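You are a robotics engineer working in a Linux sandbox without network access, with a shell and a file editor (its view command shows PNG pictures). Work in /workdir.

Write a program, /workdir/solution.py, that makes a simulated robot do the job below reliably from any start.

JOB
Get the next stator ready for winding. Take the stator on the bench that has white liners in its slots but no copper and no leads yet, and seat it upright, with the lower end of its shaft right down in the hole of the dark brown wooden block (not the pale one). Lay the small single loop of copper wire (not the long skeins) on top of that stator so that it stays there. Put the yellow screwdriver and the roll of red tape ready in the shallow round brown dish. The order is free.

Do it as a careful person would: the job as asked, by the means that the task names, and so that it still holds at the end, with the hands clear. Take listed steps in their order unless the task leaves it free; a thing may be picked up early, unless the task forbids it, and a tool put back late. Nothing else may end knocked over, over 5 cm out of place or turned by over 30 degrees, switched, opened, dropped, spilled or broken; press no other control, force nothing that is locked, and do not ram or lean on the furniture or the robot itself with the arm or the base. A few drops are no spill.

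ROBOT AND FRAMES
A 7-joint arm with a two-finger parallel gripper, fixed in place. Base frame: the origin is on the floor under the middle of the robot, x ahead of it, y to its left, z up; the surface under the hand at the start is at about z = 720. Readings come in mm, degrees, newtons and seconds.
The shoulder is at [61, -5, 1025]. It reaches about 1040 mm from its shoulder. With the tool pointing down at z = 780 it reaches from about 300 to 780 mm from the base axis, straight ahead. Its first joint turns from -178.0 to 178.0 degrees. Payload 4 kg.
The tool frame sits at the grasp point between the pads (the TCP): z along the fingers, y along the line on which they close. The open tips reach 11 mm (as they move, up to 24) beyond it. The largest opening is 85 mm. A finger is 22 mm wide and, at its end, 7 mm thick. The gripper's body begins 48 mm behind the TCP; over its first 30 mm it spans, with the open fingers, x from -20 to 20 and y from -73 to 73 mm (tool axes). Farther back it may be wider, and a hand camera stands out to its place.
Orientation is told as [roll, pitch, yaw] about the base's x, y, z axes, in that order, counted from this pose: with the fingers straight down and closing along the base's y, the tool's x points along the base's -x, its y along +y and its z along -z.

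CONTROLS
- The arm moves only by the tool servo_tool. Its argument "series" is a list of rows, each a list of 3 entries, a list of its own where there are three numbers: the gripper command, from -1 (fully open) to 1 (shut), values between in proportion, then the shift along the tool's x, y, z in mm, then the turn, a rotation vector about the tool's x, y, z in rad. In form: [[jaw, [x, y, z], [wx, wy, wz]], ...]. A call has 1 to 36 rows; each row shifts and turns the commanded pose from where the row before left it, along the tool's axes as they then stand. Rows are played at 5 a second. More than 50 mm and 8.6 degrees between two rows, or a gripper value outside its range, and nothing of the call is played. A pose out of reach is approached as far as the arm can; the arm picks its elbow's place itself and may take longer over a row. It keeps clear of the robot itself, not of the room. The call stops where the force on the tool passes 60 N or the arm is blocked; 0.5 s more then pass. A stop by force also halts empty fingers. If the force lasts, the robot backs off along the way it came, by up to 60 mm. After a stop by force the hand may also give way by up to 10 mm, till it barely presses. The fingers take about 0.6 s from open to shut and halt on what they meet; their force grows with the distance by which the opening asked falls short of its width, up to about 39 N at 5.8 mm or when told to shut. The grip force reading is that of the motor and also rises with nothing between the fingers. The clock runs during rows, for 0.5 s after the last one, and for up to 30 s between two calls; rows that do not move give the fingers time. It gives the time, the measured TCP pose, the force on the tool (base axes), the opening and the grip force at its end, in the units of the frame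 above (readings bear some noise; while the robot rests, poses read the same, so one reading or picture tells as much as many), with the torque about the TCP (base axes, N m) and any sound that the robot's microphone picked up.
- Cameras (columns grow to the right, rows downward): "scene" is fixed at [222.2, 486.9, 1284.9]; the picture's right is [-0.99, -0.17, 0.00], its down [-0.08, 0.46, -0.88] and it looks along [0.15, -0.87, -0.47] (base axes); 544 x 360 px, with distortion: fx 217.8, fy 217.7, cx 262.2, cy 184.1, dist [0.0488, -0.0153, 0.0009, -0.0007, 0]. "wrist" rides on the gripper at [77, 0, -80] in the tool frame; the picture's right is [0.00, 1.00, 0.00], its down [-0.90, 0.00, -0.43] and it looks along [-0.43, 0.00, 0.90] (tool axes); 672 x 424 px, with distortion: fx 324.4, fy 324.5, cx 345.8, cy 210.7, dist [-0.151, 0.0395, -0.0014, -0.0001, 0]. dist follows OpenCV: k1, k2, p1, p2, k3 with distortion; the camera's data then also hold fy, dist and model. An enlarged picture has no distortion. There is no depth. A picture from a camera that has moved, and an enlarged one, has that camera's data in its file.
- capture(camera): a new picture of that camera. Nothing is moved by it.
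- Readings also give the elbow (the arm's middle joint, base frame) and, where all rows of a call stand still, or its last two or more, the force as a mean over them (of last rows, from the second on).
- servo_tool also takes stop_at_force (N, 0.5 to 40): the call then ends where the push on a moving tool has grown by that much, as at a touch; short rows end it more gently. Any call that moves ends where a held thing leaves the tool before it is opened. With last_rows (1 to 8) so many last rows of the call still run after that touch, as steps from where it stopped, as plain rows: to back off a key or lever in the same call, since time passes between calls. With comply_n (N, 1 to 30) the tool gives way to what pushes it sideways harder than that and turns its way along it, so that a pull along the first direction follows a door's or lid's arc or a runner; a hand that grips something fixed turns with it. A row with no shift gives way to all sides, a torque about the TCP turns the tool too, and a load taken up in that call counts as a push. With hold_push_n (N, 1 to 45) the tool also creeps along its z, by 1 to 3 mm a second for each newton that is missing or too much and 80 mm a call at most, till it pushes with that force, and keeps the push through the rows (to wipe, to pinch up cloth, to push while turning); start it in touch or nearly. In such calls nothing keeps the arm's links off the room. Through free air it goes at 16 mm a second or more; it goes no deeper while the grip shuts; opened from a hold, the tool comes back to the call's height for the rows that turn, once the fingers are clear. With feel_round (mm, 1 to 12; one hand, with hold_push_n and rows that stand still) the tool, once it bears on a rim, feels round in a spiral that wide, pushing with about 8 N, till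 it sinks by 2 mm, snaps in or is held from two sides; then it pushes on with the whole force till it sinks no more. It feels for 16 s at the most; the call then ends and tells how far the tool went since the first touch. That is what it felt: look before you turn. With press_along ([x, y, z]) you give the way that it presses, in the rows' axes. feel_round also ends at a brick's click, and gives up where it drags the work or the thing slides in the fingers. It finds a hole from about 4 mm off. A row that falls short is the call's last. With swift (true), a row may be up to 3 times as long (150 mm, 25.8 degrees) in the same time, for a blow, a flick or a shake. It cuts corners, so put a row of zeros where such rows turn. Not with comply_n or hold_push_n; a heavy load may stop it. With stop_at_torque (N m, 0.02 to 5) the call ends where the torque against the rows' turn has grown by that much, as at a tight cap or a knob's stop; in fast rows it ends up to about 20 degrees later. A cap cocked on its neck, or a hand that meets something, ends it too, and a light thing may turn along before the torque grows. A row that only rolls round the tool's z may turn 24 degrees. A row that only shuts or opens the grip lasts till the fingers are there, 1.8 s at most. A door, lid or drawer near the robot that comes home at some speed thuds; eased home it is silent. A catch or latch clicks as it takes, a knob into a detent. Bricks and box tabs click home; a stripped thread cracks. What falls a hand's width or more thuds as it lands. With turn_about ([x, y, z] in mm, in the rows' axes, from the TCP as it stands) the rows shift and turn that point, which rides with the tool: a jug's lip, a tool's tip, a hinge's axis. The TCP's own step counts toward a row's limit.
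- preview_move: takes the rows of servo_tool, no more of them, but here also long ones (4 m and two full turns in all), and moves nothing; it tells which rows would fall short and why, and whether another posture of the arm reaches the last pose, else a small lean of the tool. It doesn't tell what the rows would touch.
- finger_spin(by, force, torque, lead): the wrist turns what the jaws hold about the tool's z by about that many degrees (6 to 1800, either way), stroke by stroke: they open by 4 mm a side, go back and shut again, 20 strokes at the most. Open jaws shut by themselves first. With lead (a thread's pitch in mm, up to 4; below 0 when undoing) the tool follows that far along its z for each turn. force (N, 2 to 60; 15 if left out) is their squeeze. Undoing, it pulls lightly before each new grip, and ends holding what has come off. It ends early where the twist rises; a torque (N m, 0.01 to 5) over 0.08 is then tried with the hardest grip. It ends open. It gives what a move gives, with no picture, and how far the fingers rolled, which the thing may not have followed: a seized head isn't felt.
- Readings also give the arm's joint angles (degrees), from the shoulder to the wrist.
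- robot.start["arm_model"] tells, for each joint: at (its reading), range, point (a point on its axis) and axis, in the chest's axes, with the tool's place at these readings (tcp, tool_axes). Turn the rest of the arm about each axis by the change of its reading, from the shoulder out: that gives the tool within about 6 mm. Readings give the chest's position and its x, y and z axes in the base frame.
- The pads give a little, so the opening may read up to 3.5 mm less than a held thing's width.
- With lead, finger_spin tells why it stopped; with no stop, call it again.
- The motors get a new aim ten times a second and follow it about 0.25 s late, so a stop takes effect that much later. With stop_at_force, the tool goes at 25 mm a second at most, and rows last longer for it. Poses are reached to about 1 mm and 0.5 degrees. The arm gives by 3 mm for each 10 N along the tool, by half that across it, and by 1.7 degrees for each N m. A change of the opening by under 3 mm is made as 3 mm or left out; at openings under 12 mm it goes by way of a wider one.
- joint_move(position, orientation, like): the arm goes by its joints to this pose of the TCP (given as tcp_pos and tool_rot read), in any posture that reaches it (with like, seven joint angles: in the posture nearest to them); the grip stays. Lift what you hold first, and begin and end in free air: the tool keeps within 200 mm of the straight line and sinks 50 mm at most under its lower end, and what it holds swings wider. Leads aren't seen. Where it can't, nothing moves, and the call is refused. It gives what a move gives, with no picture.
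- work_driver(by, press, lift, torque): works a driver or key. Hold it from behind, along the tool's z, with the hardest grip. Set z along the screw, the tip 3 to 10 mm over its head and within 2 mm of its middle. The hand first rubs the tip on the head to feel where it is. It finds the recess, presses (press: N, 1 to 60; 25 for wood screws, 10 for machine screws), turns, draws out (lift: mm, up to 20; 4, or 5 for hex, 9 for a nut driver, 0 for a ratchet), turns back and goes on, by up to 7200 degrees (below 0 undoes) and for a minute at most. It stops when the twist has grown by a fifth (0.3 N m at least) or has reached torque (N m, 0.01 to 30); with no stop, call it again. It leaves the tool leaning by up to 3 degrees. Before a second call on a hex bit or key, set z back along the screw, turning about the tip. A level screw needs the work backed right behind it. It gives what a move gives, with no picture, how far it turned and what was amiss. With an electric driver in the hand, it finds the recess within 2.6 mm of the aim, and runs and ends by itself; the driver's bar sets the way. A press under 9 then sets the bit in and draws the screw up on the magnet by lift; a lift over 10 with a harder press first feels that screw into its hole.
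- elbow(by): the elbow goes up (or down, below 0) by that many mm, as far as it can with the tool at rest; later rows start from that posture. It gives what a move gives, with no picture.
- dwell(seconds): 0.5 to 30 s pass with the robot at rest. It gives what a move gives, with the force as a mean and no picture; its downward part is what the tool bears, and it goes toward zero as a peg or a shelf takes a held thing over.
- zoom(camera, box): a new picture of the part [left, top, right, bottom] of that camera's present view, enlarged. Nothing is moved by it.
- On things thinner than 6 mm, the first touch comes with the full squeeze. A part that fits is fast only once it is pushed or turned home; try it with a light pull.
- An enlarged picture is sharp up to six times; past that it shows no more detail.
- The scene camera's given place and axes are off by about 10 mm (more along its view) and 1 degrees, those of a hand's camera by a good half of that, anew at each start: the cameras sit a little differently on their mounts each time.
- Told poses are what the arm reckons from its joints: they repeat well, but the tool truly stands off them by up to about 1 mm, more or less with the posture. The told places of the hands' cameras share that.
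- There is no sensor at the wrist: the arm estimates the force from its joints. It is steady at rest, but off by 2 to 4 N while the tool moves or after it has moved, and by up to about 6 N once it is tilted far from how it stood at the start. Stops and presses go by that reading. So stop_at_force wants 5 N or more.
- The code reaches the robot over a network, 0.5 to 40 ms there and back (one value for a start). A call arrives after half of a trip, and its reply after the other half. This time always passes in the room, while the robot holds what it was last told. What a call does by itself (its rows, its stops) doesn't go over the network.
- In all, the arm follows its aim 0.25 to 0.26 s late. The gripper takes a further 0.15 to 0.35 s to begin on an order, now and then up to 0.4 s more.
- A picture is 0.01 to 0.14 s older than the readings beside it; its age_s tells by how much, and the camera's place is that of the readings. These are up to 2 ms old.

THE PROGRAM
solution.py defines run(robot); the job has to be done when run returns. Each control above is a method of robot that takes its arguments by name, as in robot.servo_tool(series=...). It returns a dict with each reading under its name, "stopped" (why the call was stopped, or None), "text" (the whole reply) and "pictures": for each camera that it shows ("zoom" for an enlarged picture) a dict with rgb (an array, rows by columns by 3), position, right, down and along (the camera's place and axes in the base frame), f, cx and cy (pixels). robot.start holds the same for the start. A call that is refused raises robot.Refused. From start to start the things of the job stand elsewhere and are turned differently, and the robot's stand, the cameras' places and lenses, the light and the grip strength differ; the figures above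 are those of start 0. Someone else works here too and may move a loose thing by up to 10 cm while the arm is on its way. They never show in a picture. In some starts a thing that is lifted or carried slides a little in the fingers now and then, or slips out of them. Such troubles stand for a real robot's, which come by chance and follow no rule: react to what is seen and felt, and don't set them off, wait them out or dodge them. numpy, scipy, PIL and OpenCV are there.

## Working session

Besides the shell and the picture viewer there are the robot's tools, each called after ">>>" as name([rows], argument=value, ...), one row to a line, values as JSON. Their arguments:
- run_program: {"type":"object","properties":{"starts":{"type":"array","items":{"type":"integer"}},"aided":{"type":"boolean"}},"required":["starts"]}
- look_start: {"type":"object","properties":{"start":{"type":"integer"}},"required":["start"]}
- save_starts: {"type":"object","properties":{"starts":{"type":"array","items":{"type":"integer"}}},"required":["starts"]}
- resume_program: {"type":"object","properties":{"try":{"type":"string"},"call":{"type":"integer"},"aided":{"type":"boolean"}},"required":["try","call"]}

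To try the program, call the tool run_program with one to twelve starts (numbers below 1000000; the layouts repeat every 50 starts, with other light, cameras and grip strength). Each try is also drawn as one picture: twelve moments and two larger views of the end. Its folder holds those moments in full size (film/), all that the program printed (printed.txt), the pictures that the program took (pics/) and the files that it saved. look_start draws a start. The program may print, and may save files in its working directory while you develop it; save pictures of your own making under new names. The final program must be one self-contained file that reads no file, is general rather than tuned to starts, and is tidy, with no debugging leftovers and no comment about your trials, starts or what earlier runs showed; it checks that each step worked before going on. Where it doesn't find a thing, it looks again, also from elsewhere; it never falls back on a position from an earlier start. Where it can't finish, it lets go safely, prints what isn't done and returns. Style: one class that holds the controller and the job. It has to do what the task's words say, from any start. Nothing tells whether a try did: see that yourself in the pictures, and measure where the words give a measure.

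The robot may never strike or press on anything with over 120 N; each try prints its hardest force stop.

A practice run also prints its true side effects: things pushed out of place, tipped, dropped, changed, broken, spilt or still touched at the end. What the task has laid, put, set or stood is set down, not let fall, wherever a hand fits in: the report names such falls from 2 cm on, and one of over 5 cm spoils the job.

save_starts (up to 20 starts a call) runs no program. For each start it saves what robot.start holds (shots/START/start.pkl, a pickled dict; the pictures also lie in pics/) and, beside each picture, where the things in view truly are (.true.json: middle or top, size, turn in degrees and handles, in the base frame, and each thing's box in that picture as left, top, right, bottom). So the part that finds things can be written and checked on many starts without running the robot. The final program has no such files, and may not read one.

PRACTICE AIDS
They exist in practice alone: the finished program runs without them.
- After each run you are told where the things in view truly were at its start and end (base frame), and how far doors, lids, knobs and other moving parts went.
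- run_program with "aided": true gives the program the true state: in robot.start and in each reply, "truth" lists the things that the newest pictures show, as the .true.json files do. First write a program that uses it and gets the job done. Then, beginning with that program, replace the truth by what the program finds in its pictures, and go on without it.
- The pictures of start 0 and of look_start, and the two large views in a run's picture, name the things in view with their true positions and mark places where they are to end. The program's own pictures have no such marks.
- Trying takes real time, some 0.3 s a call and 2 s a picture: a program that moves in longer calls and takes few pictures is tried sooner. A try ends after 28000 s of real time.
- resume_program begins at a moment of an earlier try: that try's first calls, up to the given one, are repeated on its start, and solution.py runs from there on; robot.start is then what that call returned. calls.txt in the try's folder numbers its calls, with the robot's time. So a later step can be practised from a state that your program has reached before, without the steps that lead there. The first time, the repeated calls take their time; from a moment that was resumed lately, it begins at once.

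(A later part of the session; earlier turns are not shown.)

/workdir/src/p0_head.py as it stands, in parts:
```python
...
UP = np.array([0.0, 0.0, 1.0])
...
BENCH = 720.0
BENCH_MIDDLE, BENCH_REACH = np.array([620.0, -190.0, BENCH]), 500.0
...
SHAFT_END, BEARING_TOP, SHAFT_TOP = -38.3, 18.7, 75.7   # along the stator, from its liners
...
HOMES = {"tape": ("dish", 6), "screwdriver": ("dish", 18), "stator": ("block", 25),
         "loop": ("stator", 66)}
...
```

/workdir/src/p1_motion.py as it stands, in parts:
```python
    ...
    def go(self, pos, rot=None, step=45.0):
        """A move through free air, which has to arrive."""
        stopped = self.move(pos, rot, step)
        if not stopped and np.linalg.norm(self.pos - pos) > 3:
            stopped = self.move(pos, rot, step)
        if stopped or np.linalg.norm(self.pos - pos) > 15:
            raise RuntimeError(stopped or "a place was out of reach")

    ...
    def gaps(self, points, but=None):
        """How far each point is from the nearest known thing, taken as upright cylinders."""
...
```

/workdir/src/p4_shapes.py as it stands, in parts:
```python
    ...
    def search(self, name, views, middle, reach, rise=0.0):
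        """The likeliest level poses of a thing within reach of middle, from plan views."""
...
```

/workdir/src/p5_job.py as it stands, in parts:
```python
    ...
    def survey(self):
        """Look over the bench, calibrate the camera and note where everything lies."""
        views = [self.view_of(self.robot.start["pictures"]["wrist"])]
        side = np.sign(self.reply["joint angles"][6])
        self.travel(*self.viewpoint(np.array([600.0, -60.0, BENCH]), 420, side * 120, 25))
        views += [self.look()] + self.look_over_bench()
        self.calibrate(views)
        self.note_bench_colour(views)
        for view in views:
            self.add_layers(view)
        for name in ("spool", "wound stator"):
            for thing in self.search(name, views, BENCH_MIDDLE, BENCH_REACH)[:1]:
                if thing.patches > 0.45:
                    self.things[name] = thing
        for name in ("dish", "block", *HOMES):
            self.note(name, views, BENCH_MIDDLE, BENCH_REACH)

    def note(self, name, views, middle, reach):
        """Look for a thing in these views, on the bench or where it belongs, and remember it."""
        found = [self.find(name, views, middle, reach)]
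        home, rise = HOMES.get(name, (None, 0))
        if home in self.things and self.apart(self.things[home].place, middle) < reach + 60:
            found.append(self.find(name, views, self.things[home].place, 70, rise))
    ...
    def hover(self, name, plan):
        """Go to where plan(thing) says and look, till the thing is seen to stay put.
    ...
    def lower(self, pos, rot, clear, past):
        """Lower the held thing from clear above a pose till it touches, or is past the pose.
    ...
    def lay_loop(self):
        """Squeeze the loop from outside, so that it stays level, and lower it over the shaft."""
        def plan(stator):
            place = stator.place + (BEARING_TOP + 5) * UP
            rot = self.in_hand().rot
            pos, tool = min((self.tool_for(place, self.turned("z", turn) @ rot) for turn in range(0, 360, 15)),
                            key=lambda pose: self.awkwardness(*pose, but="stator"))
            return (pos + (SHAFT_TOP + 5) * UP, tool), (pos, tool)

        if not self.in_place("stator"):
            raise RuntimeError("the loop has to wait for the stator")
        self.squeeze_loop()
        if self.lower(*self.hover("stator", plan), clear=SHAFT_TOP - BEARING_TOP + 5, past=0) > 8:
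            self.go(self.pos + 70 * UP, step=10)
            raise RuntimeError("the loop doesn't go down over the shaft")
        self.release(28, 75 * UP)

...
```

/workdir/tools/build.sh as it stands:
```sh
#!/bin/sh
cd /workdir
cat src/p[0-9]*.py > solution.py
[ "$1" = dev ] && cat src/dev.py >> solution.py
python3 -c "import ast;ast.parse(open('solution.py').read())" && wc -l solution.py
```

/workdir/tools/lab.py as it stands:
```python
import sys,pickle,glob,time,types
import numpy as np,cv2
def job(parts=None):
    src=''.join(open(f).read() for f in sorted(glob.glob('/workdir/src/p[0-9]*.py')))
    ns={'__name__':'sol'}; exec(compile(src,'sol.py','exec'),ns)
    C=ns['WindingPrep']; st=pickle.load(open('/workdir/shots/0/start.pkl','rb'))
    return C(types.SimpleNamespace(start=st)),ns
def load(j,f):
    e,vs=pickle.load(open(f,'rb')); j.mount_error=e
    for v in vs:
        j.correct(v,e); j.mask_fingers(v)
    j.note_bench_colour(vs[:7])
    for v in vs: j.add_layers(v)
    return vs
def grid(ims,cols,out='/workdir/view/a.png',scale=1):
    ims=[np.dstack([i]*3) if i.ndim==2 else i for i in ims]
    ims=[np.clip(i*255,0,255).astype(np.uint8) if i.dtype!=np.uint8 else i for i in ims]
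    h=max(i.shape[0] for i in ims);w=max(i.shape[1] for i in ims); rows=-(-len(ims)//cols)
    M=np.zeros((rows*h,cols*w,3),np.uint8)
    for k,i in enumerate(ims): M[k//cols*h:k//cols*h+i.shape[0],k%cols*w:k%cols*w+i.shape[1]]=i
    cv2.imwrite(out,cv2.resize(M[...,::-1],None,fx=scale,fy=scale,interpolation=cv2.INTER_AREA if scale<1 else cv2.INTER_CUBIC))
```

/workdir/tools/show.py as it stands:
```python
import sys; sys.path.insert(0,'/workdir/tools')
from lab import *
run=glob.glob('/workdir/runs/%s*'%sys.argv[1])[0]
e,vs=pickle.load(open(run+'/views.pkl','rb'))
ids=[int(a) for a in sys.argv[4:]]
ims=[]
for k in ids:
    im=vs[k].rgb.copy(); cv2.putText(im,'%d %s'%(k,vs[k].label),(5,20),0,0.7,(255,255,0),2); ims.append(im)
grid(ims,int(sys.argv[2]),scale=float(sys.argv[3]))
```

```bash
cd /workdir; cat > tools/lg <<'E'
#!/bin/sh
# lg RUN from to
f=$(ls -d /workdir/runs/$1* | head -1)/log.txt
grep -v "stator lead" $f | sed 's/  */ /g; s/\[ /[/g; s/ \]/]/g; s/\. / /g; s/\.\]/]/g; s/array//g' | awk -v a=${2:-0} -v b=${3:-9999} '/^ #[0-9]+/{n=substr($1,2)+0} n>=a && n<=b' | cut -c1-200
E
chmod +x tools/lg; tools/lg 013 30 | sed 's/ q \[[^]]*\]//'
```

```text
 #30 LOOK 9 hover
HOLD tape [3.6 0.3 10.2] moved [-1.7 0.4 7.5] turned [0.5 -30.3 0.2] e0.77 p0.83
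NOTE dish (([306.4, -127.9, 760]), 'yaw 0 tilt 0.0 p0.73 e0.62')
 #31 servo t=71 [291.3 -184.2 776.8] [-1 30 -105] op 59.9 F [0.7 0.8 -0.6] 
 #32 servo t=73 [290.9 -183.3 758.8] [-1 30 -106] op 59.9 F [0.7 0.5 -0.6] stopped in row 8: the force on the tool changed by as much as was asked; the commanded pose now 
LOWER 6.8
 #33 servo t=74 [290.9 -183.8 759.1] [-1 30 -106] op 72.0 F [1.4 0.8 -0.7] 
 #34 servo t=76 [290.7 -184 819.6] [-1 30 -106] op 72.0 F [0 0.4 -1.6] 
 #35 servo t=77 [290.7 -184 819.6] [-1 30 -106] op 85.1 F [0 0.4 -1.6] 
 #36 servo t=78 [305 -133.6 928.2] [0 16 -100] op 85.1 F [0.7 0.5 -0.4] 
 truth insulating tape [293.0, -168.0, 733.0] 94.0 0
 #37 LOOK 10 overlook
NOTE dish (([306.7, -128.7, 760]), 'yaw 0 tilt 0.0 p0.71 e0.75')
NOTE tape (([293.9, -164.3, 749.9]), 'yaw -0 tilt 8.0 p0.91 e0.81')
CONFIRM tape True 
 #38 servo t=80 [305.1 -133.7 928] [0 16 -100] op 85.1 F [0.7 0.5 -0.4] 
 #39 servo t=83 [672.3 -180.4 812.5] [0 -0 -158] op 85.1 F [0.7 0 -1.2] 
 truth thick copper skein [852.0, -331.0, 725.0] None None
 #40 LOOK 11 hover
NOTE screwdriver (([669.2, -183.3, 730]), 'yaw 22 tilt 0.0 p0.80 e0.66')
 #41 servo t=85 [673 -181 812.9] [0 -0 -158] op 44.0 F [1.3 0.4 -1.5] 
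 #42 servo t=86 [669 -183 787.8] [0 -0 -158] op 44.0 F [1.3 0.2 -0.6] 
 #43 servo t=88 [669.2 -183.2 748.2] [0 -0 -158] op 44.0 F [1.5 -0.6 -0.9] 
 #44 servo t=90 [669.3 -183.2 748.4] [0 -0 -158] op 18.5 F [1.5 -0.5 -0.7] 
 #45 servo t=92 [668.9 -183.6 778.4] [0 -0 -158] op 18.5 F [0 0 -2.8] 
 #46 servo t=93 [669.3 -183.3 814.6] [0 -0 -158] op 0.0 F [0 0.4 -0.7] stopped in row 2: the held thing left the tool; the commanded pose is now the measured one
With the screwdriver: stopped in row 2: the held thing left the tool; the commanded pose is now the measured one.
 #47 dwell t=94 [669.3 -183.3 814.5] [0 -0 -158] op 0.0 F [-0.1 0.4 -0.8] 
 #48 servo t=96 [669.3 -183.3 814.5] [0 -0 -158] op 38.9 F [-0.1 0.4 -0.8] 
 #49 servo t=97 [669.3 -183.2 884.4] [0 -0 -158] op 38.9 F [0.9 -0.3 -1] 
 #50 servo t=99 [669.3 -183 884.5] [0 -0 -158] op 85.1 F [0.9 -0.3 -0.9] 
 #51 servo t=102 [301.2 -130.7 928.8] [0 16 -160] op 85.1 F [1.1 0.8 -1.3] 
 #52 LOOK 12 overlook
NOTE dish (([306.1, -128.7, 760]), 'yaw 0 tilt 0.0 p0.71 e0.76')
NOTE screwdriver False
 #53 servo t=104 [301.3 -130.6 928.4] [0 16 -160] op 85.1 F [1.1 0.7 -1.2] 
 #54 servo t=107 [663.3 -185.3 898.7] [0 15 -160] op 85.1 F [0.8 0 -0.5] 
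 truth thick copper skein [834.0, -306.0, 724.0] None None
 #55 LOOK 13 overlook
NOTE screwdriver (([671.8, -176.5, 730]), 'yaw 16 tilt 0.0 p0.76 e0.58')
CONFIRM screwdriver False 
 #56 servo t=109 [662.8 -185.5 898.8] [0 16 -160] op 85.1 F [0.8 -0.1 -0.6] 
 #57 servo t=110 [672.6 -176.6 812.9] [-0 0 -164] op 85.1 F [1.7 0.9 -0.3] 
 truth thick copper skein [852.0, -331.0, 725.0] None None
 #58 LOOK 14 hover
NOTE screwdriver (([670.6, -176.6, 730]), 'yaw 16 tilt 0.0 p0.69 e0.65')
 #59 servo t=113 [672.6 -176.9 813.3] [-0 0 -164] op 44.0 F [1.7 0.8 -0.1] 
 #60 servo t=114 [670.7 -176.2 787.7] [0 0 -164] op 44.0 F [0.4 0 0.8] 
 #61 servo t=116 [670.2 -176.5 748.3] [-0 -0 -164] op 44.0 F [-0.6 0.7 0.7] 
 #62 servo t=118 [670.2 -176.5 748.5] [-0 -0 -164] op 18.5 F [-0.6 0.7 0.6] 
 #63 servo t=119 [670.1 -176.1 778.8] [-0 -0 -164] op 18.5 F [1.4 -1.1 -2] 
 #64 servo t=120 [670.5 -175.9 814.7] [-0 -0 -164] op 18.5 F [0.4 0.8 -0.7] 
 #65 servo t=126 [315.4 -108.1 835.9] [-0 8 15] op 18.5 F [1.1 1.4 -1.4] 
 truth taped screwdriver [277.0, -118.0, 822.0] -165.0 31
 #66 LOOK 15 hover
HOLD screwdriver [8 -0.1 16.7] moved [7.5 -0.1 -1.8] turned [-0 -7.4 0.7] e0.44 p0.55
NOTE dish (([305.9, -128.4, 760]), 'yaw 0 tilt 0.0 p0.62 e0.72')
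 #67 servo t=128 [325 -104.4 786.7] [-0 15 16] op 18.5 F [0.9 0 -1.4] 
 #68 servo t=130 [324.8 -105.3 768] [0 15 15] op 18.5 F [0.9 1.4 -1.7] stopped in row 9: the force on the tool changed by as much as was asked; the commanded pose now lies 
LOWER 5.9
 #69 servo t=132 [324.8 -105.2 768] [0 15 15] op 32.8 F [0.9 1.4 -1.2] 
 #70 servo t=133 [324 -104.8 828.5] [0 15 15] op 32.8 F [-0.2 -0.4 0] 
 #71 servo t=135 [324.3 -104.9 828.6] [0 15 15] op 85.1 F [-0.1 -0.5 0] 
 #72 servo t=136 [311.8 -126.1 928.3] [0 16 20] op 85.1 F [-0.2 0.3 -0.6] 
 truth taped screwdriver [279.0, -118.0, 751.0] -167.0 32
 #73 LOOK 16 overlook
NOTE dish (([306.7, -128.5, 760]), 'yaw 0 tilt 0.0 p0.68 e0.82')
NOTE screwdriver (([316.1, -108.5, 730]), 'yaw -165 tilt 0.0 p0.84 e0.59')
CONFIRM screwdriver True 
 #74 servo t=139 [311.8 -126.1 928.3] [0 16 20] op 85.1 F [-0.1 0.3 -0.7] 
 #75 servo t=145 [854.9 41.6 919.1] [-0 30 -180] op 85.1 F [0.4 0.3 -0.5] 
 #76 servo t=146 [855.9 40.1 918.9] [0 31 -180] op 85.1 F [0.7 -0.2 -0.1] 
 #77 LOOK 17 overlook
NOTE stator (([905.6, 38.8, 759.4]), 'yaw -27 tilt 18.6 p0.82 e0.64')
 #78 servo t=148 [855.9 40 919.1] [0 31 -180] op 50.4 F [0.7 -0.1 -0.1] 
 #79 servo t=149 [869.3 17.5 882.6] [-22 43 158] op 50.4 F [1.3 -0.7 1.3] 
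 #80 LOOK 18 hover
NOTE stator (([905.1, 38.6, 759.1]), 'yaw -1 tilt 18.5 p0.75 e0.63')
 #81 servo t=151 [869.3 17.8 882.7] [-22 43 158] op 50.4 F [1.4 -0.6 1.2] 
 #82 servo t=153 [883.6 22.4 834.4] [-20 42 155] op 50.4 F [1.8 0 -0.3] 
 #83 servo t=155 [912.1 25.3 806.3] [-20 42 155] op 50.4 F [0.6 -0.5 0.6] 
 #84 servo t=157 [912.5 24.7 807] [-20 42 155] op 14.3 F [-0.4 -0.1 1] 
 #85 servo t=158 [892 21 808.8] [-20 42 155] op 14.3 F [1.2 1.2 -5.2] 
 #86 servo t=159 [871.8 21.1 809.4] [-20 42 155] op 14.3 F [2.2 -1.5 -10.8] 
 #87 servo t=161 [852.1 25.9 810.1] [-20 41 155] op 14.3 F [0.3 0.5 -12.7] 
 #88 servo t=163 [834.3 29.8 817.9] [-20 42 155] op 14.3 F [1.4 -0.6 -12.4] 
 #89 servo t=164 [814.5 35.7 820] [-20 42 155] op 14.3 F [1 -0.9 -11.9] 
 #90 servo t=166 [795 39.3 821.5] [-20 42 155] op 14.3 F [1.2 -0.3 -13] 
 #91 servo t=167 [775.5 38 824.3] [-20 42 155] op 14.3 F [1.4 -0.1 -12.5] 
 #92 servo t=169 [755.4 36.9 826] [-20 42 155] op 14.3 F [1.1 -1.1 -12.1] 
 #93 servo t=170 [754.9 37 841.5] [-20 42 155] op 14.3 F [1.4 -0.5 -12.1] 
 #94 servo t=171 [754.7 37 865.5] [-20 42 155] op 14.3 F [2.3 -1.5 -13] 
 #95 servo t=176 [539.5 -21.5 874.4] [0 55 -100] op 14.3 F [2.1 -0.4 -10.9] 
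 #96 servo t=177 [540 -19.9 876.1] [0 55 -100] op 14.3 F [1.9 -0.2 -10.9] 
 truth lined stator [541.0, -14.0, 834.0] 5.0 7
 truth stator bearing [541.0, -14.0, 831.0] None None
 #97 LOOK 19 hover
HOLD stator [-39.5 -0.3 37.7] moved [2 -0.3 8.9] turned [-4.1 -1.6 3.8] e0.45 p0.00
NOTE block (([430.6, 79.8, 765]), 'yaw 0 tilt 0.0 p0.75 e0.62')
 #98 servo t=180 [427.9 70.2 872.7] [1 57 -99] op 14.0 F [1.9 0.1 -13.1] 
 truth lined stator [430.0, 76.0, 828.0] 5.0 6
 truth stator bearing [430.0, 76.0, 824.0] None None
 #99 LOOK 20 seat_stator
HOLD stator [-49.2 0.1 41.4] moved [-9.8 0.4 3.7] turned [-0.2 5.8 -0.8] e0.40 p0.00
 #100 servo t=181 [431.2 79.5 873.2] [0 51 -100] op 14.0 F [0.9 -1 -11] 
 #101 servo t=184 [430.1 78.2 847.5] [-0 51 -100] op 14.0 F [2.4 0.2 -9.1] stopped in row 11: the force on the tool changed by as much as was asked; the commanded pose now 
LOWER -0.1
 #102 servo t=185 [430 78.9 847.4] [0 51 -100] op 44.8 F [2.2 -0.8 0.8] 
 #103 servo t=187 [423 40.7 919.9] [0 51 -100] op 44.8 F [2 0.3 0] 
 #104 servo t=188 [423 40.7 919.9] [0 51 -100] op 84.8 F [2 0.3 0.1] 
 #105 servo t=190 [429.5 74 951.9] [0 16 -100] op 84.8 F [-0.3 0.5 0.5] 
 truth lined stator [431.0, 81.0, 802.0] 5.0 0
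 truth stator bearing [431.0, 81.0, 799.0] None None
 #106 LOOK 21 overlook
NOTE stator (([431.2, 81.3, 784.8]), 'yaw 5 tilt 0.1 p0.83 e0.55')
CONFIRM stator True 
 #107 servo t=194 [429.4 73.8 951.7] [0 16 -100] op 84.8 F [-0.2 0.5 0.4] 
 #108 servo t=198 [709.9 -33.8 801.3] [-0 0 2] op 84.8 F [0.7 -0.5 -0.5] 
 #109 LOOK 22 hover
NOTE loop (([714.6, -33.2, 724]), 'yaw 2 tilt 0.0 p0.84 e0.72')
 #110 servo t=200 [710 -33.3 801.5] [-0 0 2] op 70.8 F [0.1 -0.5 -0.3] 
 #111 servo t=201 [709.5 -33.4 746.7] [0 0 2] op 70.8 F [0.7 0 -0.7] 
 #112 servo t=203 [710.4 -33.7 737.7] [0 0 2] op 70.8 F [0.8 0.8 0] stopped in row 8: the force on the tool changed by as much as was asked; the commanded pose now lies on 
 #113 servo t=206 [711.7 -33.9 744.7] [0 -0 2] op 33.9 F [0.5 0 1.1] 
 #114 servo t=208 [710.5 -33.5 761.9] [0 0 2] op 33.6 F [0.7 0.1 0.2] 
 #115 servo t=209 [712 -33.6 765.2] [0 0 2] op 33.6 F [0 -0.6 0.5] 
 #116 servo t=210 [712.7 -34 815.4] [0 0 2] op 33.6 F [0.6 0.3 -0.8] 
 truth small copper coil [714.0, -34.0, 793.0] None None
 #117 LOOK 23 squeeze_loop
HOLD loop [-1.7 1.2 20.6] moved [1.1 1.2 -0.1] turned [-0.6 1.1 -2.2] e0.63 p0.80
 #118 servo t=212 [712.4 -33.7 850.6] [0 0 2] op 33.6 F [0.6 0.8 -0.5] 
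 #119 servo t=215 [429.1 81.1 909.9] [0 0 -28] op 33.6 F [1.2 1.1 -1.5] 
 truth small copper coil [430.0, 80.0, 888.0] None None
 #120 LOOK 24 hover
HOLD loop [-0.9 0.9 18.8] moved [0.8 -0.3 -1.8] turned [4.7 -0 -0.6] e0.65 p0.87
NOTE stator False
 #121 servo t=219 [429.4 81 990.5] [0 0 -28] op 33.6 F [1 -0.4 -0.7] 
 truth small copper coil [431.0, 80.0, 968.0] None None
 #122 LOOK 25 find_while_carrying
NOTE stator (([430.7, 81.5, 784]), 'yaw 5 tilt 1.0 p0.81 e0.50')
 #123 servo t=222 [429.3 81.3 907] [0 0 -28] op 33.6 F [0.4 0 -0.8] 
 truth small copper coil [431.0, 80.0, 885.0] None None
 #124 LOOK 26 hover
HOLD loop [-0 1.2 18.3] moved [0.9 0.3 -0.5] turned [5.8 0.7 -0.2] e0.61 p0.81
NOTE stator (([430.6, 81.6, 785.3]), 'yaw 5 tilt 0.2 p0.52 e0.51')
 #125 servo t=226 [430.2 79.3 890] [0 0 -28] op 33.6 F [1.8 0.6 -0.6] 
 #126 servo t=231 [430.8 79.8 827] [0 0 -28] op 33.6 F [0.5 -0.5 0.9] 
LOWER -0.3
 #127 servo t=232 [430.8 79.8 827] [0 0 -28] op 61.6 F [0.6 -0.4 -0.6] 
 #128 servo t=234 [429.9 79.9 901.5] [0 0 -28] op 61.6 F [2.1 0 -0.5] 
 #129 servo t=235 [429.9 79.9 901.5] [0 0 -28] op 85.1 F [2.1 0 -0.5] 
 #130 servo t=237 [435.9 77.7 954.3] [0 15 -40] op 85.1 F [0.2 -0.8 -0.2] 
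 truth small copper coil [435.0, 81.0, 794.0] None None
 #131 LOOK 27 overlook
NOTE stator (([431.1, 81.4, 784.6]), 'yaw 5 tilt 0.1 p0.83 e0.53')
CONFIRM loop True [14.2 11.3 26.3 8 0.3 20.4]
The job is done.
```

View /workdir/runs/013_start1/film.png

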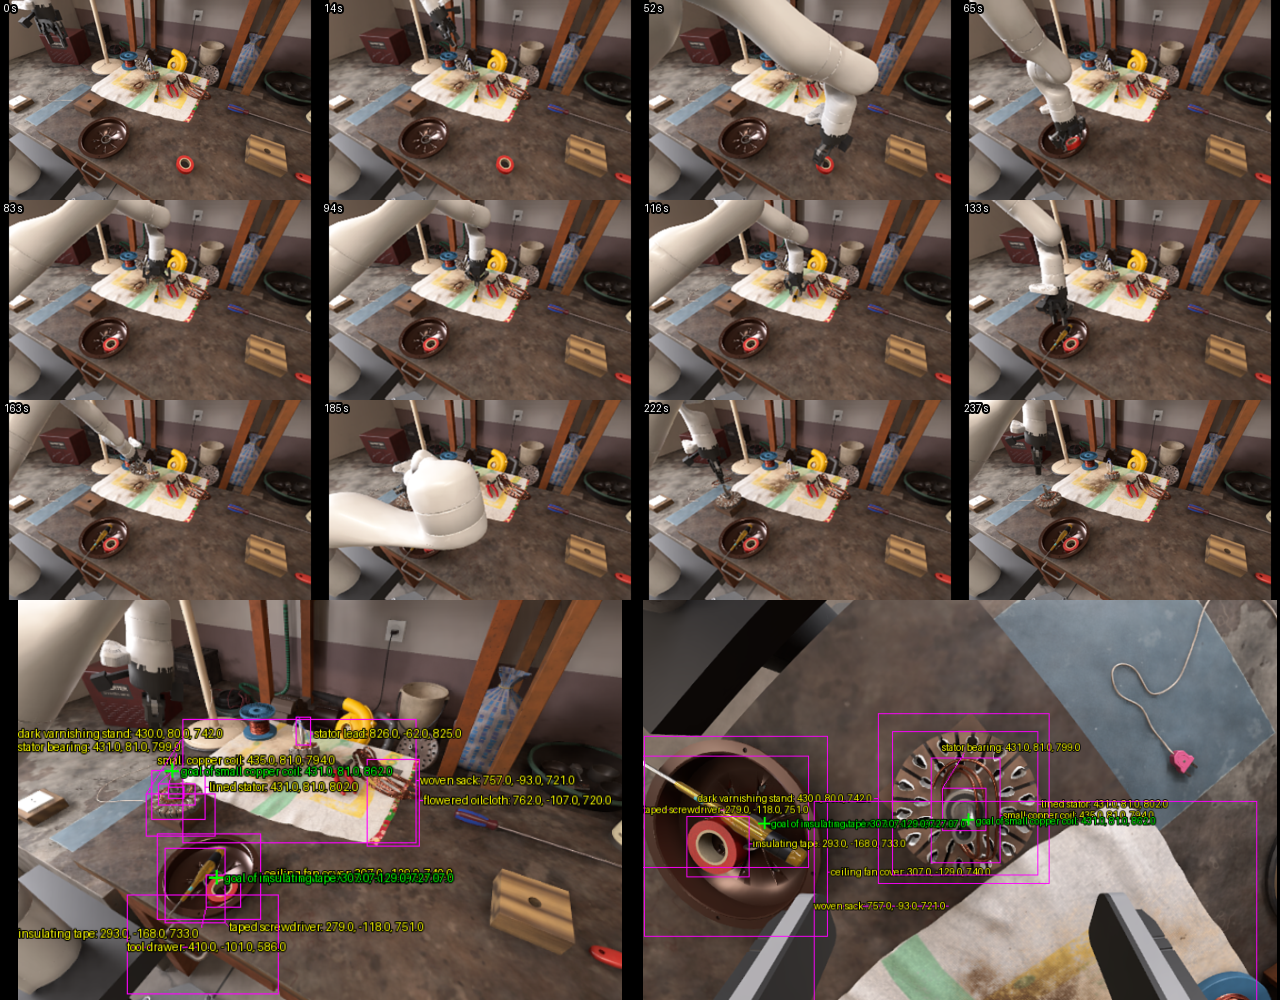

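```bash
cd /workdir; python3 tools/show.py 013 2 1 9 15 16 19 20 24 26 27; python3 - <<'E'
import sys; sys.path.insert(0,'/workdir/tools'); from sub import *
sub('p5_job.py','''        for name in ("spool", "wound stator"):
            for thing in self.search(name, views, BENCH_MIDDLE, BENCH_REACH)[:1]:
                if thing.patches > 0.45:
                    self.things[name] = thing
        for name in ("dish", "block", *HOMES):
            self.note(name, views, BENCH_MIDDLE, BENCH_REACH)
''','''        for name in ("dish", "block", *HOMES):
            self.note(name, views, BENCH_MIDDLE, BENCH_REACH)
        for name in ("spool", "wound stator"):
            for thing in self.search(name, views, BENCH_MIDDLE, BENCH_REACH):
                if thing.patches > 0.5 and self.gaps(np.array([[*thing.place[:2], BENCH]]))[0] > 20:
                    self.things[name] = thing
                    break
''')
E
```

```text
(no output)
```

View /workdir/view/a.png

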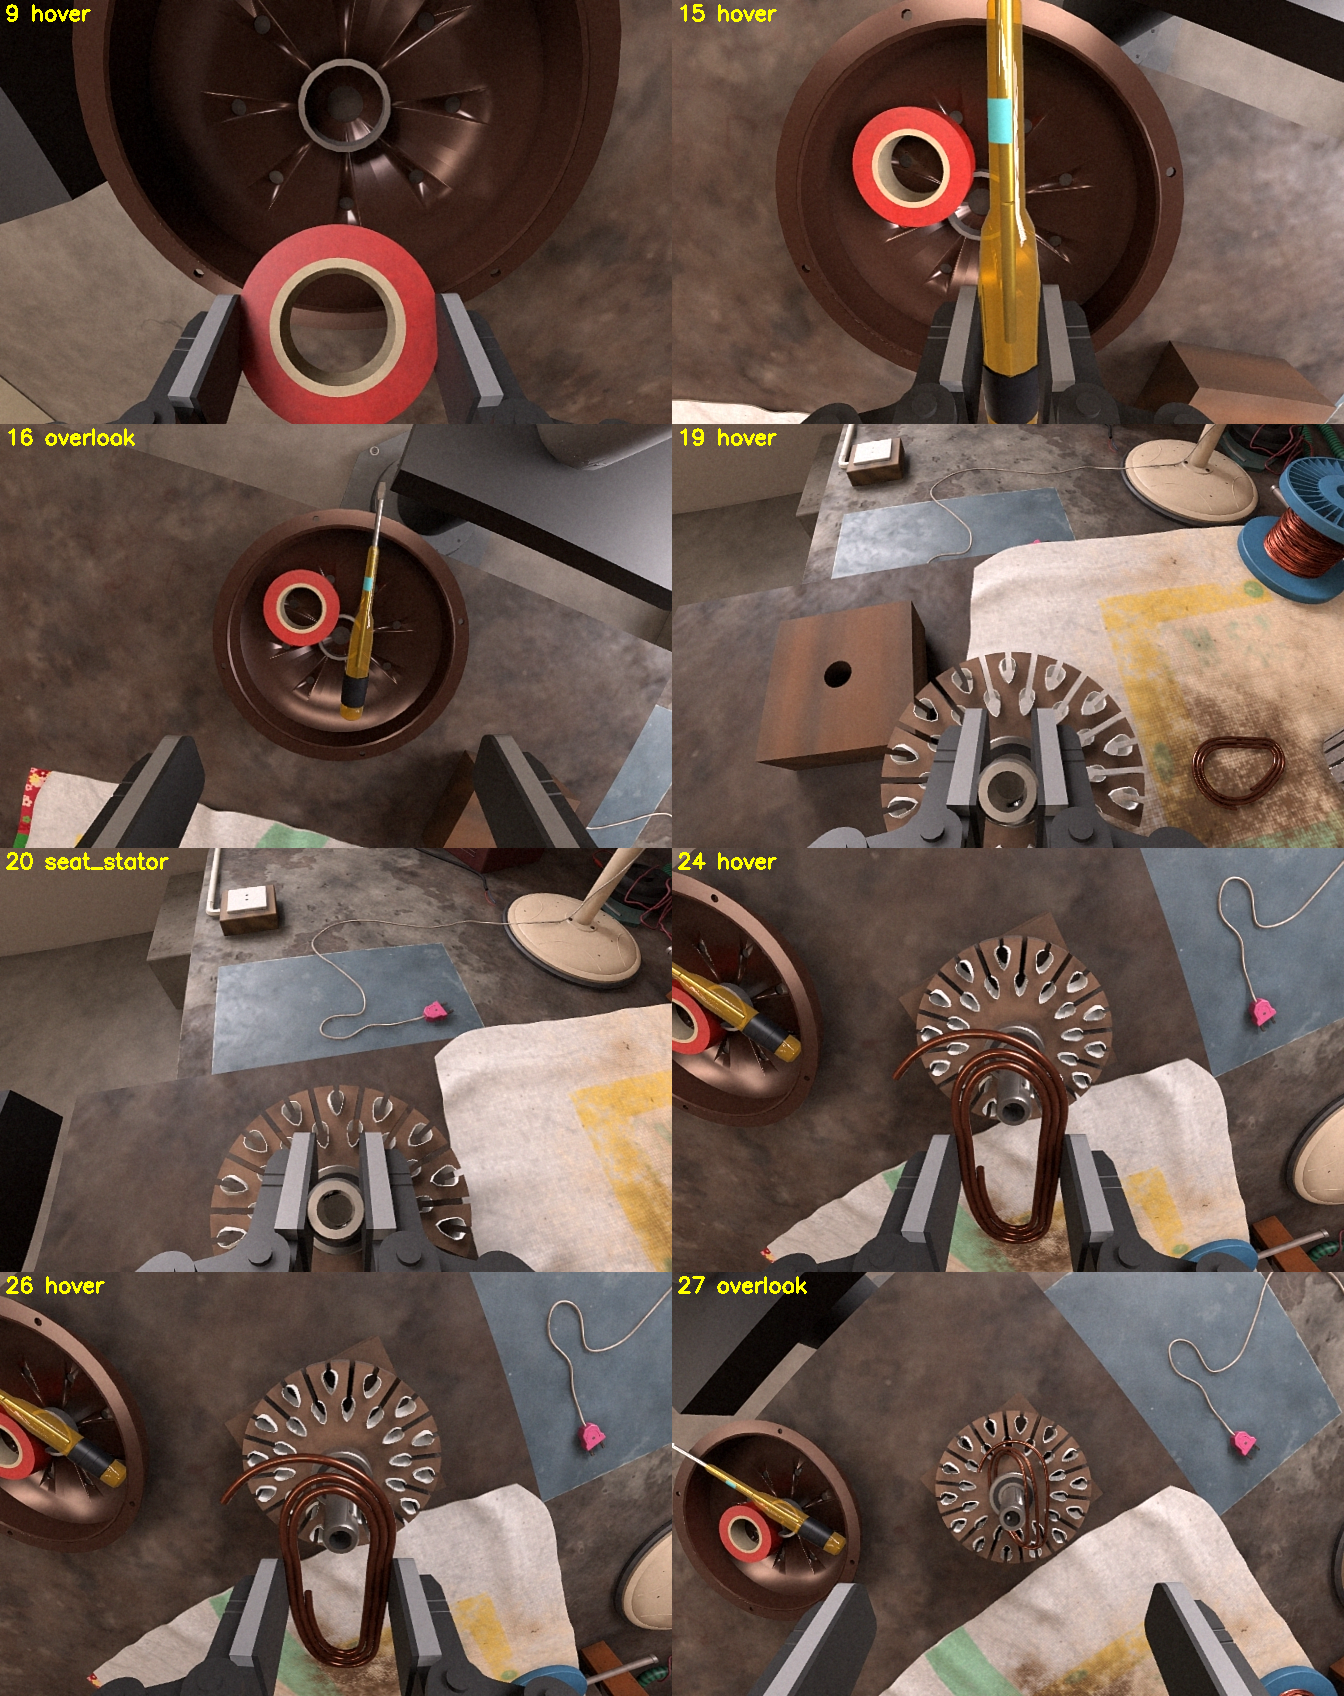

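```bash
cd /workdir; python3 - <<'E'
import sys; sys.path.insert(0,'/workdir/tools'); from sub import *
sub('p5_job.py','''            return (pos + (SHAFT_TOP + 5) * UP, tool), (pos, tool)
''','''            return (pos + (SHAFT_TOP + 15) * UP - 38 * tool[:, 0], tool), (pos, tool)
''','''        if self.lower(*self.hover("stator", plan), clear=SHAFT_TOP - BEARING_TOP + 5, past=0) > 8:
''','''        pos, rot = self.hover("stator", plan)
        self.go(pos + SHAFT_TOP * UP, rot, step=15)
        if self.lower(pos, rot, clear=SHAFT_TOP - BEARING_TOP + 5, past=0) > 8:
''')
E
sed -i 's/grep -v "stator lead"/grep -v "stator lead\\|skein\\|stator bearing"/' tools/lg
cat > tools/sm <<'E'
#!/bin/sh
# short summary of runs
for d in /workdir/runs/$1*; do echo "== $(basename $d)"; /workdir/tools/lg $(basename $d) | grep -a "^With\|^Not\|^The\|False\|LOWER\|HOLD\|CONFIRM loop\|left the\|blocked\|passed\|Trace" | sed 's/ q \[[^]]*\]//; s/^HOLD \([a-z]*\) \[[^]]*\]/H \1/; s/CONFIRM/C/; s/LOWER/L/; s/moved/m/; s/turned/t/' | cut -c1-110 | tr '\n' ';'; echo; done
E
chmod +x tools/sm; tools/build.sh dev
```

```text
993 solution.py
```

>>> run_program(starts=[0,2,3,4,5,6], aided=true)

```text
start 0: the program ran to its end; ended at 221 s after 117 calls; force stops 0; side effects: none; picture: runs/014_start0/film.png
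truly, at the start (base frame, mm): taped screwdriver middle [706.0, -168.0, 729.0], turned 21.0 degrees; ceiling fan cover middle [399.0, -105.0, 740.0], turned 8.0 degrees; insulating tape middle [373.0, -572.0, 729.0], turned 67.0 degrees; lined stator middle [909.0, 34.0, 776.0], turned -81.0 degrees; dark varnishing stand bore top [430.0, 80.0, 744.0], turned -90.0 degrees; small copper coil middle [714.0, -33.0, 723.0]; dark varnishing stand middle [430.0, 80.0, 742.0], turned -90.0 degrees; stator lead middle [827.0, -63.0, 825.0]; stator lead middle [831.0, -35.0, 810.0]; woven sack middle [757.0, -93.0, 721.0], its own corners [[537.0, 196.0, 721.0], [558.0, -381.0, 722.0], [982.0, -398.0, 721.0], [995.0, 216.0, 721.0]], 100% lying open; flowered oilcloth middle [761.0, -107.0, 720.0], its own corners [[549.0, 186.0, 720.0], [566.0, -407.0, 720.0], [978.0, -413.0, 720.0], [985.0, 195.0, 720.0]], 100% lying open; pliers handle middle [756.0, -221.0, 730.0], turned to -0.0 degrees (shut 0.0, open 32.0); stator lead middle [837.0, -31.0, 808.0]; half-wound stator middle [820.0, -68.0, 778.0], turned -91.0 degrees; pliers middle [775.0, -236.0, 730.0], turned 38.0 degrees; pipe drift middle [842.0, -219.0, 729.0], turned -9.0 degrees
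truly, at the end (base frame, mm): taped screwdriver middle [408.0, -135.0, 751.0], turned -105.0 degrees; ceiling fan cover middle [399.0, -105.0, 740.0], turned 8.0 degrees; insulating tape middle [359.0, -115.0, 733.0], turned 65.0 degrees; lined stator middle [431.0, 81.0, 802.0], turned 8.0 degrees; small copper coil middle [436.0, 82.0, 791.0]; stator bearing middle [431.0, 81.0, 799.0], turned to -0.5 degrees (shut 0.0, open 360.0); dark varnishing stand middle [430.0, 80.0, 742.0], turned -90.0 degrees; tool drawer middle [410.0, -101.0, 586.0], slid to 0.0 (shut 0.0, open 320.0); stator lead middle [819.0, -60.0, 825.0]; woven sack middle [757.0, -93.0, 721.0], its own corners [[539.0, 196.0, 721.0], [558.0, -380.0, 722.0], [982.0, -397.0, 721.0], [995.0, 211.0, 721.0]], 100% lying open; flowered oilcloth middle [761.0, -107.0, 720.0], its own corners [[550.0, 186.0, 720.0], [566.0, -407.0, 720.0], [978.0, -412.0, 720.0], [985.0, 189.0, 720.0]], 100% lying open
truly, parts that move: pliers handle turns from 0 (shut) to 32 (open) degrees: -0 at the start, -0 to -0 on the way, 0 at the end; stator bearing turns from 0 (shut) to 360 (open) degrees: 0 at the start, -0.5 to 0 on the way, -0.5 at the end; tape drawer slides from 0 (shut) to 320 (open) mm: 0 at the start, 0 to 0 on the way, 0 at the end; tool drawer slides from 0 (shut) to 320 (open) mm: 0 at the start, 0 to 0 on the way, 0 at the end
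With the tape: the fingers missed the tape.
The job is done.

start 2: the program ran to its end; ended at 195 s after 103 calls; force stops 0; side effects: none; picture: runs/014_start2/film.png
truly, at the start (base frame, mm): taped screwdriver middle [706.0, -168.0, 729.0], turned 21.0 degrees; ceiling fan cover middle [376.0, -131.0, 740.0], turned -166.0 degrees; insulating tape middle [382.0, -394.0, 729.0], turned 147.0 degrees; lined stator middle [909.0, 33.0, 776.0], turned -81.0 degrees; dark varnishing stand bore top [430.0, 80.0, 744.0], turned -90.0 degrees; small copper coil middle [714.0, -34.0, 723.0]; dark varnishing stand middle [430.0, 80.0, 742.0], turned -90.0 degrees; stator lead middle [827.0, -63.0, 825.0]; stator lead middle [831.0, -36.0, 810.0]; stator lead middle [837.0, -31.0, 808.0]; woven sack middle [757.0, -93.0, 721.0], its own corners [[537.0, 196.0, 721.0], [558.0, -381.0, 722.0], [982.0, -398.0, 721.0], [995.0, 216.0, 721.0]], 100% lying open; flowered oilcloth middle [761.0, -107.0, 720.0], its own corners [[549.0, 186.0, 720.0], [566.0, -407.0, 720.0], [978.0, -413.0, 720.0], [985.0, 194.0, 720.0]], 100% lying open; half-wound stator middle [820.0, -68.0, 778.0], turned -91.0 degrees; pliers handle middle [756.0, -221.0, 730.0], turned to -0.0 degrees (shut 0.0, open 32.0); pliers middle [775.0, -236.0, 730.0], turned 38.0 degrees; stator bearing middle [908.0, 34.0, 773.0], turned to 0.0 degrees (shut 0.0, open 360.0)
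truly, at the end (base frame, mm): taped screwdriver middle [404.0, -145.0, 752.0], turned -46.0 degrees; ceiling fan cover middle [373.0, -139.0, 740.0], turned -166.0 degrees; insulating tape middle [362.0, -188.0, 738.0], turned 148.0 degrees; lined stator middle [431.0, 81.0, 802.0], turned -5.0 degrees; small copper coil middle [437.0, 80.0, 791.0]; stator bearing middle [431.0, 81.0, 799.0], turned to -0.4 degrees (shut 0.0, open 360.0); dark varnishing stand middle [430.0, 80.0, 742.0], turned -90.0 degrees; tool drawer middle [410.0, -101.0, 586.0], slid to 0.0 (shut 0.0, open 320.0); woven sack middle [757.0, -93.0, 721.0], its own corners [[538.0, 196.0, 721.0], [558.0, -380.0, 722.0], [982.0, -398.0, 721.0], [995.0, 216.0, 721.0]], 100% lying open; flowered oilcloth middle [762.0, -107.0, 720.0], its own corners [[550.0, 186.0, 720.0], [566.0, -407.0, 720.0], [978.0, -413.0, 720.0], [985.0, 194.0, 720.0]], 100% lying open
truly, parts that move: pliers handle turns from 0 (shut) to 32 (open) degrees: -0 at the start, -0 to -0 on the way, 0 at the end; stator bearing turns from 0 (shut) to 360 (open) degrees: 0 at the start, -0.7 to 0 on the way, -0.4 at the end; tool drawer slides from 0 (shut) to 320 (open) mm: 0 at the start, 0 to 0 on the way, 0 at the end
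The job is done.

start 3: the program ran to its end; ended at 257 s after 141 calls; force stops 0; side effects: none; picture: runs/014_start3/film.png
truly, at the start (base frame, mm): taped screwdriver middle [706.0, -168.0, 729.0], turned 21.0 degrees; ceiling fan cover middle [339.0, -168.0, 740.0], turned -149.0 degrees; insulating tape middle [504.0, -586.0, 729.0], turned 89.0 degrees; lined stator middle [909.0, 33.0, 776.0], turned -81.0 degrees; dark varnishing stand bore top [430.0, 80.0, 744.0], turned -90.0 degrees; small copper coil middle [714.0, -34.0, 723.0]; dark varnishing stand middle [430.0, 80.0, 742.0], turned -90.0 degrees
truly, at the end (base frame, mm): taped screwdriver middle [310.0, -172.0, 751.0], turned -136.0 degrees; ceiling fan cover middle [339.0, -168.0, 740.0], turned -149.0 degrees; insulating tape middle [340.0, -214.0, 737.0], turned 83.0 degrees; lined stator middle [430.0, 81.0, 802.0], turned 11.0 degrees; dark varnishing stand bore top [430.0, 80.0, 744.0], turned -90.0 degrees; small copper coil middle [433.0, 82.0, 794.0]; stator bearing middle [430.0, 81.0, 799.0], turned to 0.1 degrees (shut 0.0, open 360.0); dark varnishing stand middle [430.0, 80.0, 742.0], turned -90.0 degrees; tool drawer middle [410.0, -101.0, 586.0], slid to 0.0 (shut 0.0, open 320.0); woven sack middle [757.0, -93.0, 721.0], its own corners [[539.0, 196.0, 721.0], [558.0, -380.0, 722.0], [982.0, -398.0, 721.0], [995.0, 216.0, 721.0]], 100% lying open; flowered oilcloth middle [761.0, -107.0, 720.0], its own corners [[550.0, 186.0, 720.0], [566.0, -407.0, 720.0], [978.0, -413.0, 720.0], [985.0, 194.0, 720.0]], 100% lying open
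truly, parts that move: pliers handle turns from 0 (shut) to 32 (open) degrees: -0 at the start, -0 to -0 on the way, 0 at the end; stator bearing turns from 0 (shut) to 360 (open) degrees: 0 at the start, 0 to 0.1 on the way, 0.1 at the end; tape drawer slides from 0 (shut) to 320 (open) mm: 0 at the start, 0 to 0 on the way, 0 at the end; tool drawer slides from 0 (shut) to 320 (open) mm: 0 at the start, 0 to 0 on the way, 0 at the end; vice screw turns from 0 (shut) to 5040 (open) degrees: 0.1 at the start, 0.1 to 0.1 on the way, 0.1 at the end; blower impeller turns from 0 (shut) to 360 (open) degrees: 0 at the start, 0 to 0 on the way, 0 at the end
With the stator: the block is not to be seen.
The job is done.

start 4: the program ran to its end; ended at 202 s after 104 calls; force stops 0; side effects: none; picture: runs/014_start4/film.png
truly, at the start (base frame, mm): taped screwdriver middle [706.0, -118.0, 729.0], turned 21.0 degrees; ceiling fan cover middle [376.0, -291.0, 740.0], turned 164.0 degrees; insulating tape middle [591.0, -457.0, 729.0], turned -62.0 degrees; lined stator middle [909.0, 83.0, 776.0], turned -81.0 degrees; dark varnishing stand bore top [430.0, 130.0, 744.0], turned -90.0 degrees; small copper coil middle [714.0, 16.0, 723.0]; dark varnishing stand middle [430.0, 130.0, 742.0], turned -90.0 degrees; stator lead middle [827.0, -13.0, 825.0]; stator lead middle [831.0, 14.0, 810.0]
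truly, at the end (base frame, mm): taped screwdriver middle [404.0, -276.0, 751.0], turned 60.0 degrees; ceiling fan cover middle [376.0, -291.0, 740.0], turned 164.0 degrees; insulating tape middle [365.0, -251.0, 733.0], turned -61.0 degrees; lined stator middle [431.0, 131.0, 802.0], turned 14.0 degrees; dark varnishing stand bore top [430.0, 130.0, 744.0], turned -90.0 degrees; small copper coil middle [438.0, 136.0, 791.0]; stator bearing middle [431.0, 131.0, 799.0], turned to 2.6 degrees (shut 0.0, open 360.0); dark varnishing stand middle [430.0, 130.0, 742.0], turned -90.0 degrees; tool drawer middle [410.0, -51.0, 586.0], slid to 0.0 (shut 0.0, open 320.0); woven sack middle [757.0, -43.0, 721.0], its own corners [[537.0, 246.0, 721.0], [558.0, -330.0, 722.0], [982.0, -348.0, 721.0], [995.0, 266.0, 721.0]], 100% lying open; flowered oilcloth middle [761.0, -57.0, 720.0], its own corners [[549.0, 236.0, 720.0], [566.0, -357.0, 720.0], [978.0, -363.0, 720.0], [985.0, 244.0, 720.0]], 100% lying open
truly, parts that move: pliers handle turns from 0 (shut) to 32 (open) degrees: -0 at the start, -0 to -0 on the way, 0 at the end; stator bearing turns from 0 (shut) to 360 (open) degrees: 0 at the start, 0 to 2.8 on the way, 2.6 at the end; tape drawer slides from 0 (shut) to 320 (open) mm: 0 at the start, 0 to 0 on the way, 0 at the end; tool drawer slides from 0 (shut) to 320 (open) mm: 0 at the start, 0 to 0 on the way, 0 at the end; vice screw turns from 0 (shut) to 5040 (open) degrees: 0.1 at the start, 0.1 to 0.1 on the way, 0.1 at the end
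The job is done.

start 5: the program ran to its end; ended at 199 s after 100 calls; force stops 0; side effects: none; picture: runs/014_start5/film.png
truly, at the start (base frame, mm): taped screwdriver middle [706.0, -168.0, 729.0], turned 21.0 degrees; ceiling fan cover middle [354.0, -138.0, 740.0], turned -54.0 degrees; insulating tape middle [306.0, -490.0, 729.0], turned -170.0 degrees; lined stator middle [909.0, 33.0, 776.0], turned -81.0 degrees; dark varnishing stand bore top [430.0, 80.0, 744.0], turned -90.0 degrees; small copper coil middle [714.0, -34.0, 723.0]; dark varnishing stand middle [430.0, 80.0, 742.0], turned -90.0 degrees; stator lead middle [827.0, -63.0, 825.0]; stator lead middle [831.0, -36.0, 810.0]; stator lead middle [837.0, -31.0, 808.0]; woven sack middle [757.0, -93.0, 721.0], its own corners [[537.0, 196.0, 721.0], [558.0, -381.0, 722.0], [982.0, -398.0, 721.0], [995.0, 216.0, 721.0]], 100% lying open; flowered oilcloth middle [761.0, -107.0, 720.0], its own corners [[549.0, 186.0, 720.0], [566.0, -407.0, 720.0], [978.0, -413.0, 720.0], [985.0, 194.0, 720.0]], 100% lying open; half-wound stator middle [820.0, -68.0, 778.0], turned -91.0 degrees; pliers handle middle [756.0, -221.0, 730.0], turned to -0.0 degrees (shut 0.0, open 32.0); pliers middle [775.0, -236.0, 730.0], turned 38.0 degrees; pipe drift middle [842.0, -219.0, 729.0], turned -9.0 degrees
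truly, at the end (base frame, mm): taped screwdriver middle [329.0, -132.0, 752.0], turned -169.0 degrees; ceiling fan cover middle [354.0, -138.0, 740.0], turned -54.0 degrees; insulating tape middle [342.0, -185.0, 737.0], turned -171.0 degrees; lined stator middle [429.0, 82.0, 802.0], turned 10.0 degrees; dark varnishing stand bore top [430.0, 80.0, 744.0], turned -90.0 degrees; small copper coil middle [433.0, 82.0, 791.0]; stator bearing middle [429.0, 82.0, 799.0], turned to 1.3 degrees (shut 0.0, open 360.0); dark varnishing stand middle [430.0, 80.0, 742.0], turned -90.0 degrees; tool drawer middle [410.0, -101.0, 586.0], slid to 0.0 (shut 0.0, open 320.0); woven sack middle [757.0, -94.0, 721.0], its own corners [[541.0, 195.0, 721.0], [558.0, -380.0, 722.0], [982.0, -398.0, 721.0], [995.0, 216.0, 721.0]], 100% lying open; flowered oilcloth middle [761.0, -107.0, 720.0], its own corners [[550.0, 185.0, 720.0], [566.0, -407.0, 720.0], [978.0, -413.0, 720.0], [985.0, 194.0, 720.0]], 100% lying open
truly, parts that move: pliers handle turns from 0 (shut) to 32 (open) degrees: -0 at the start, -0 to -0 on the way, 0 at the end; stator bearing turns from 0 (shut) to 360 (open) degrees: 0 at the start, 0 to 1.4 on the way, 1.3 at the end; tape drawer slides from 0 (shut) to 320 (open) mm: 0 at the start, 0 to 0 on the way, 0 at the end; tool drawer slides from 0 (shut) to 320 (open) mm: 0 at the start, 0 to 0 on the way, 0 at the end; vice screw turns from 0 (shut) to 5040 (open) degrees: 0.1 at the start, 0.1 to 0.1 on the way, 0.1 at the end
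The job is done.

start 6: the program ran to its end; ended at 326 s after 185 calls; force stops 0; side effects: stator work was pushed out of place; picture: runs/014_start6/film.png
truly, at the start (base frame, mm): taped screwdriver middle [706.0, -68.0, 729.0], turned 21.0 degrees; ceiling fan cover middle [331.0, -61.0, 740.0], turned -35.0 degrees; insulating tape middle [402.0, -509.0, 729.0], turned 69.0 degrees; lined stator middle [909.0, 133.0, 776.0], turned -81.0 degrees; dark varnishing stand bore top [430.0, 180.0, 744.0], turned -90.0 degrees; small copper coil middle [714.0, 66.0, 723.0]
truly, at the end (base frame, mm): taped screwdriver middle [308.0, -41.0, 751.0], turned 106.0 degrees; ceiling fan cover middle [331.0, -61.0, 740.0], turned -35.0 degrees; insulating tape middle [362.0, -32.0, 733.0], turned 39.0 degrees; lined stator middle [430.0, 180.0, 802.0], turned 1.0 degrees; dark varnishing stand bore top [430.0, 180.0, 744.0], turned -90.0 degrees; small copper coil middle [433.0, 181.0, 791.0]; stator bearing middle [430.0, 180.0, 799.0], turned to -0.1 degrees (shut 0.0, open 360.0); dark varnishing stand middle [430.0, 180.0, 742.0], turned -90.0 degrees; tool drawer middle [410.0, -1.0, 586.0], slid to 0.0 (shut 0.0, open 320.0); woven sack middle [757.0, 6.0, 721.0], its own corners [[540.0, 295.0, 721.0], [558.0, -280.0, 722.0], [982.0, -298.0, 721.0], [995.0, 316.0, 721.0]], 100% lying open; flowered oilcloth middle [762.0, -7.0, 720.0], its own corners [[550.0, 285.0, 720.0], [566.0, -307.0, 720.0], [978.0, -313.0, 720.0], [985.0, 294.0, 720.0]], 100% lying open
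truly, parts that move: pliers handle turns from 0 (shut) to 32 (open) degrees: -0 at the start, -0 to -0 on the way, 0 at the end; stator bearing turns from 0 (shut) to 360 (open) degrees: 0 at the start, -0.1 to 0 on the way, -0.1 at the end; tape drawer slides from 0 (shut) to 320 (open) mm: 0 at the start, 0 to 0 on the way, 0 at the end; parts drawer slides from 0 (shut) to 320 (open) mm: 0 at the start, 0 to 0 on the way, 0 at the end; tool drawer slides from 0 (shut) to 320 (open) mm: 0 at the start, 0 to 0 on the way, 0 at the end; vice screw turns from 0 (shut) to 5040 (open) degrees: 0.1 at the start, 0.1 to 0.1 on the way, 0.1 at the end
With the stator: the block is not to be seen.
With the stator: the block is not to be seen.
The job is done.
```

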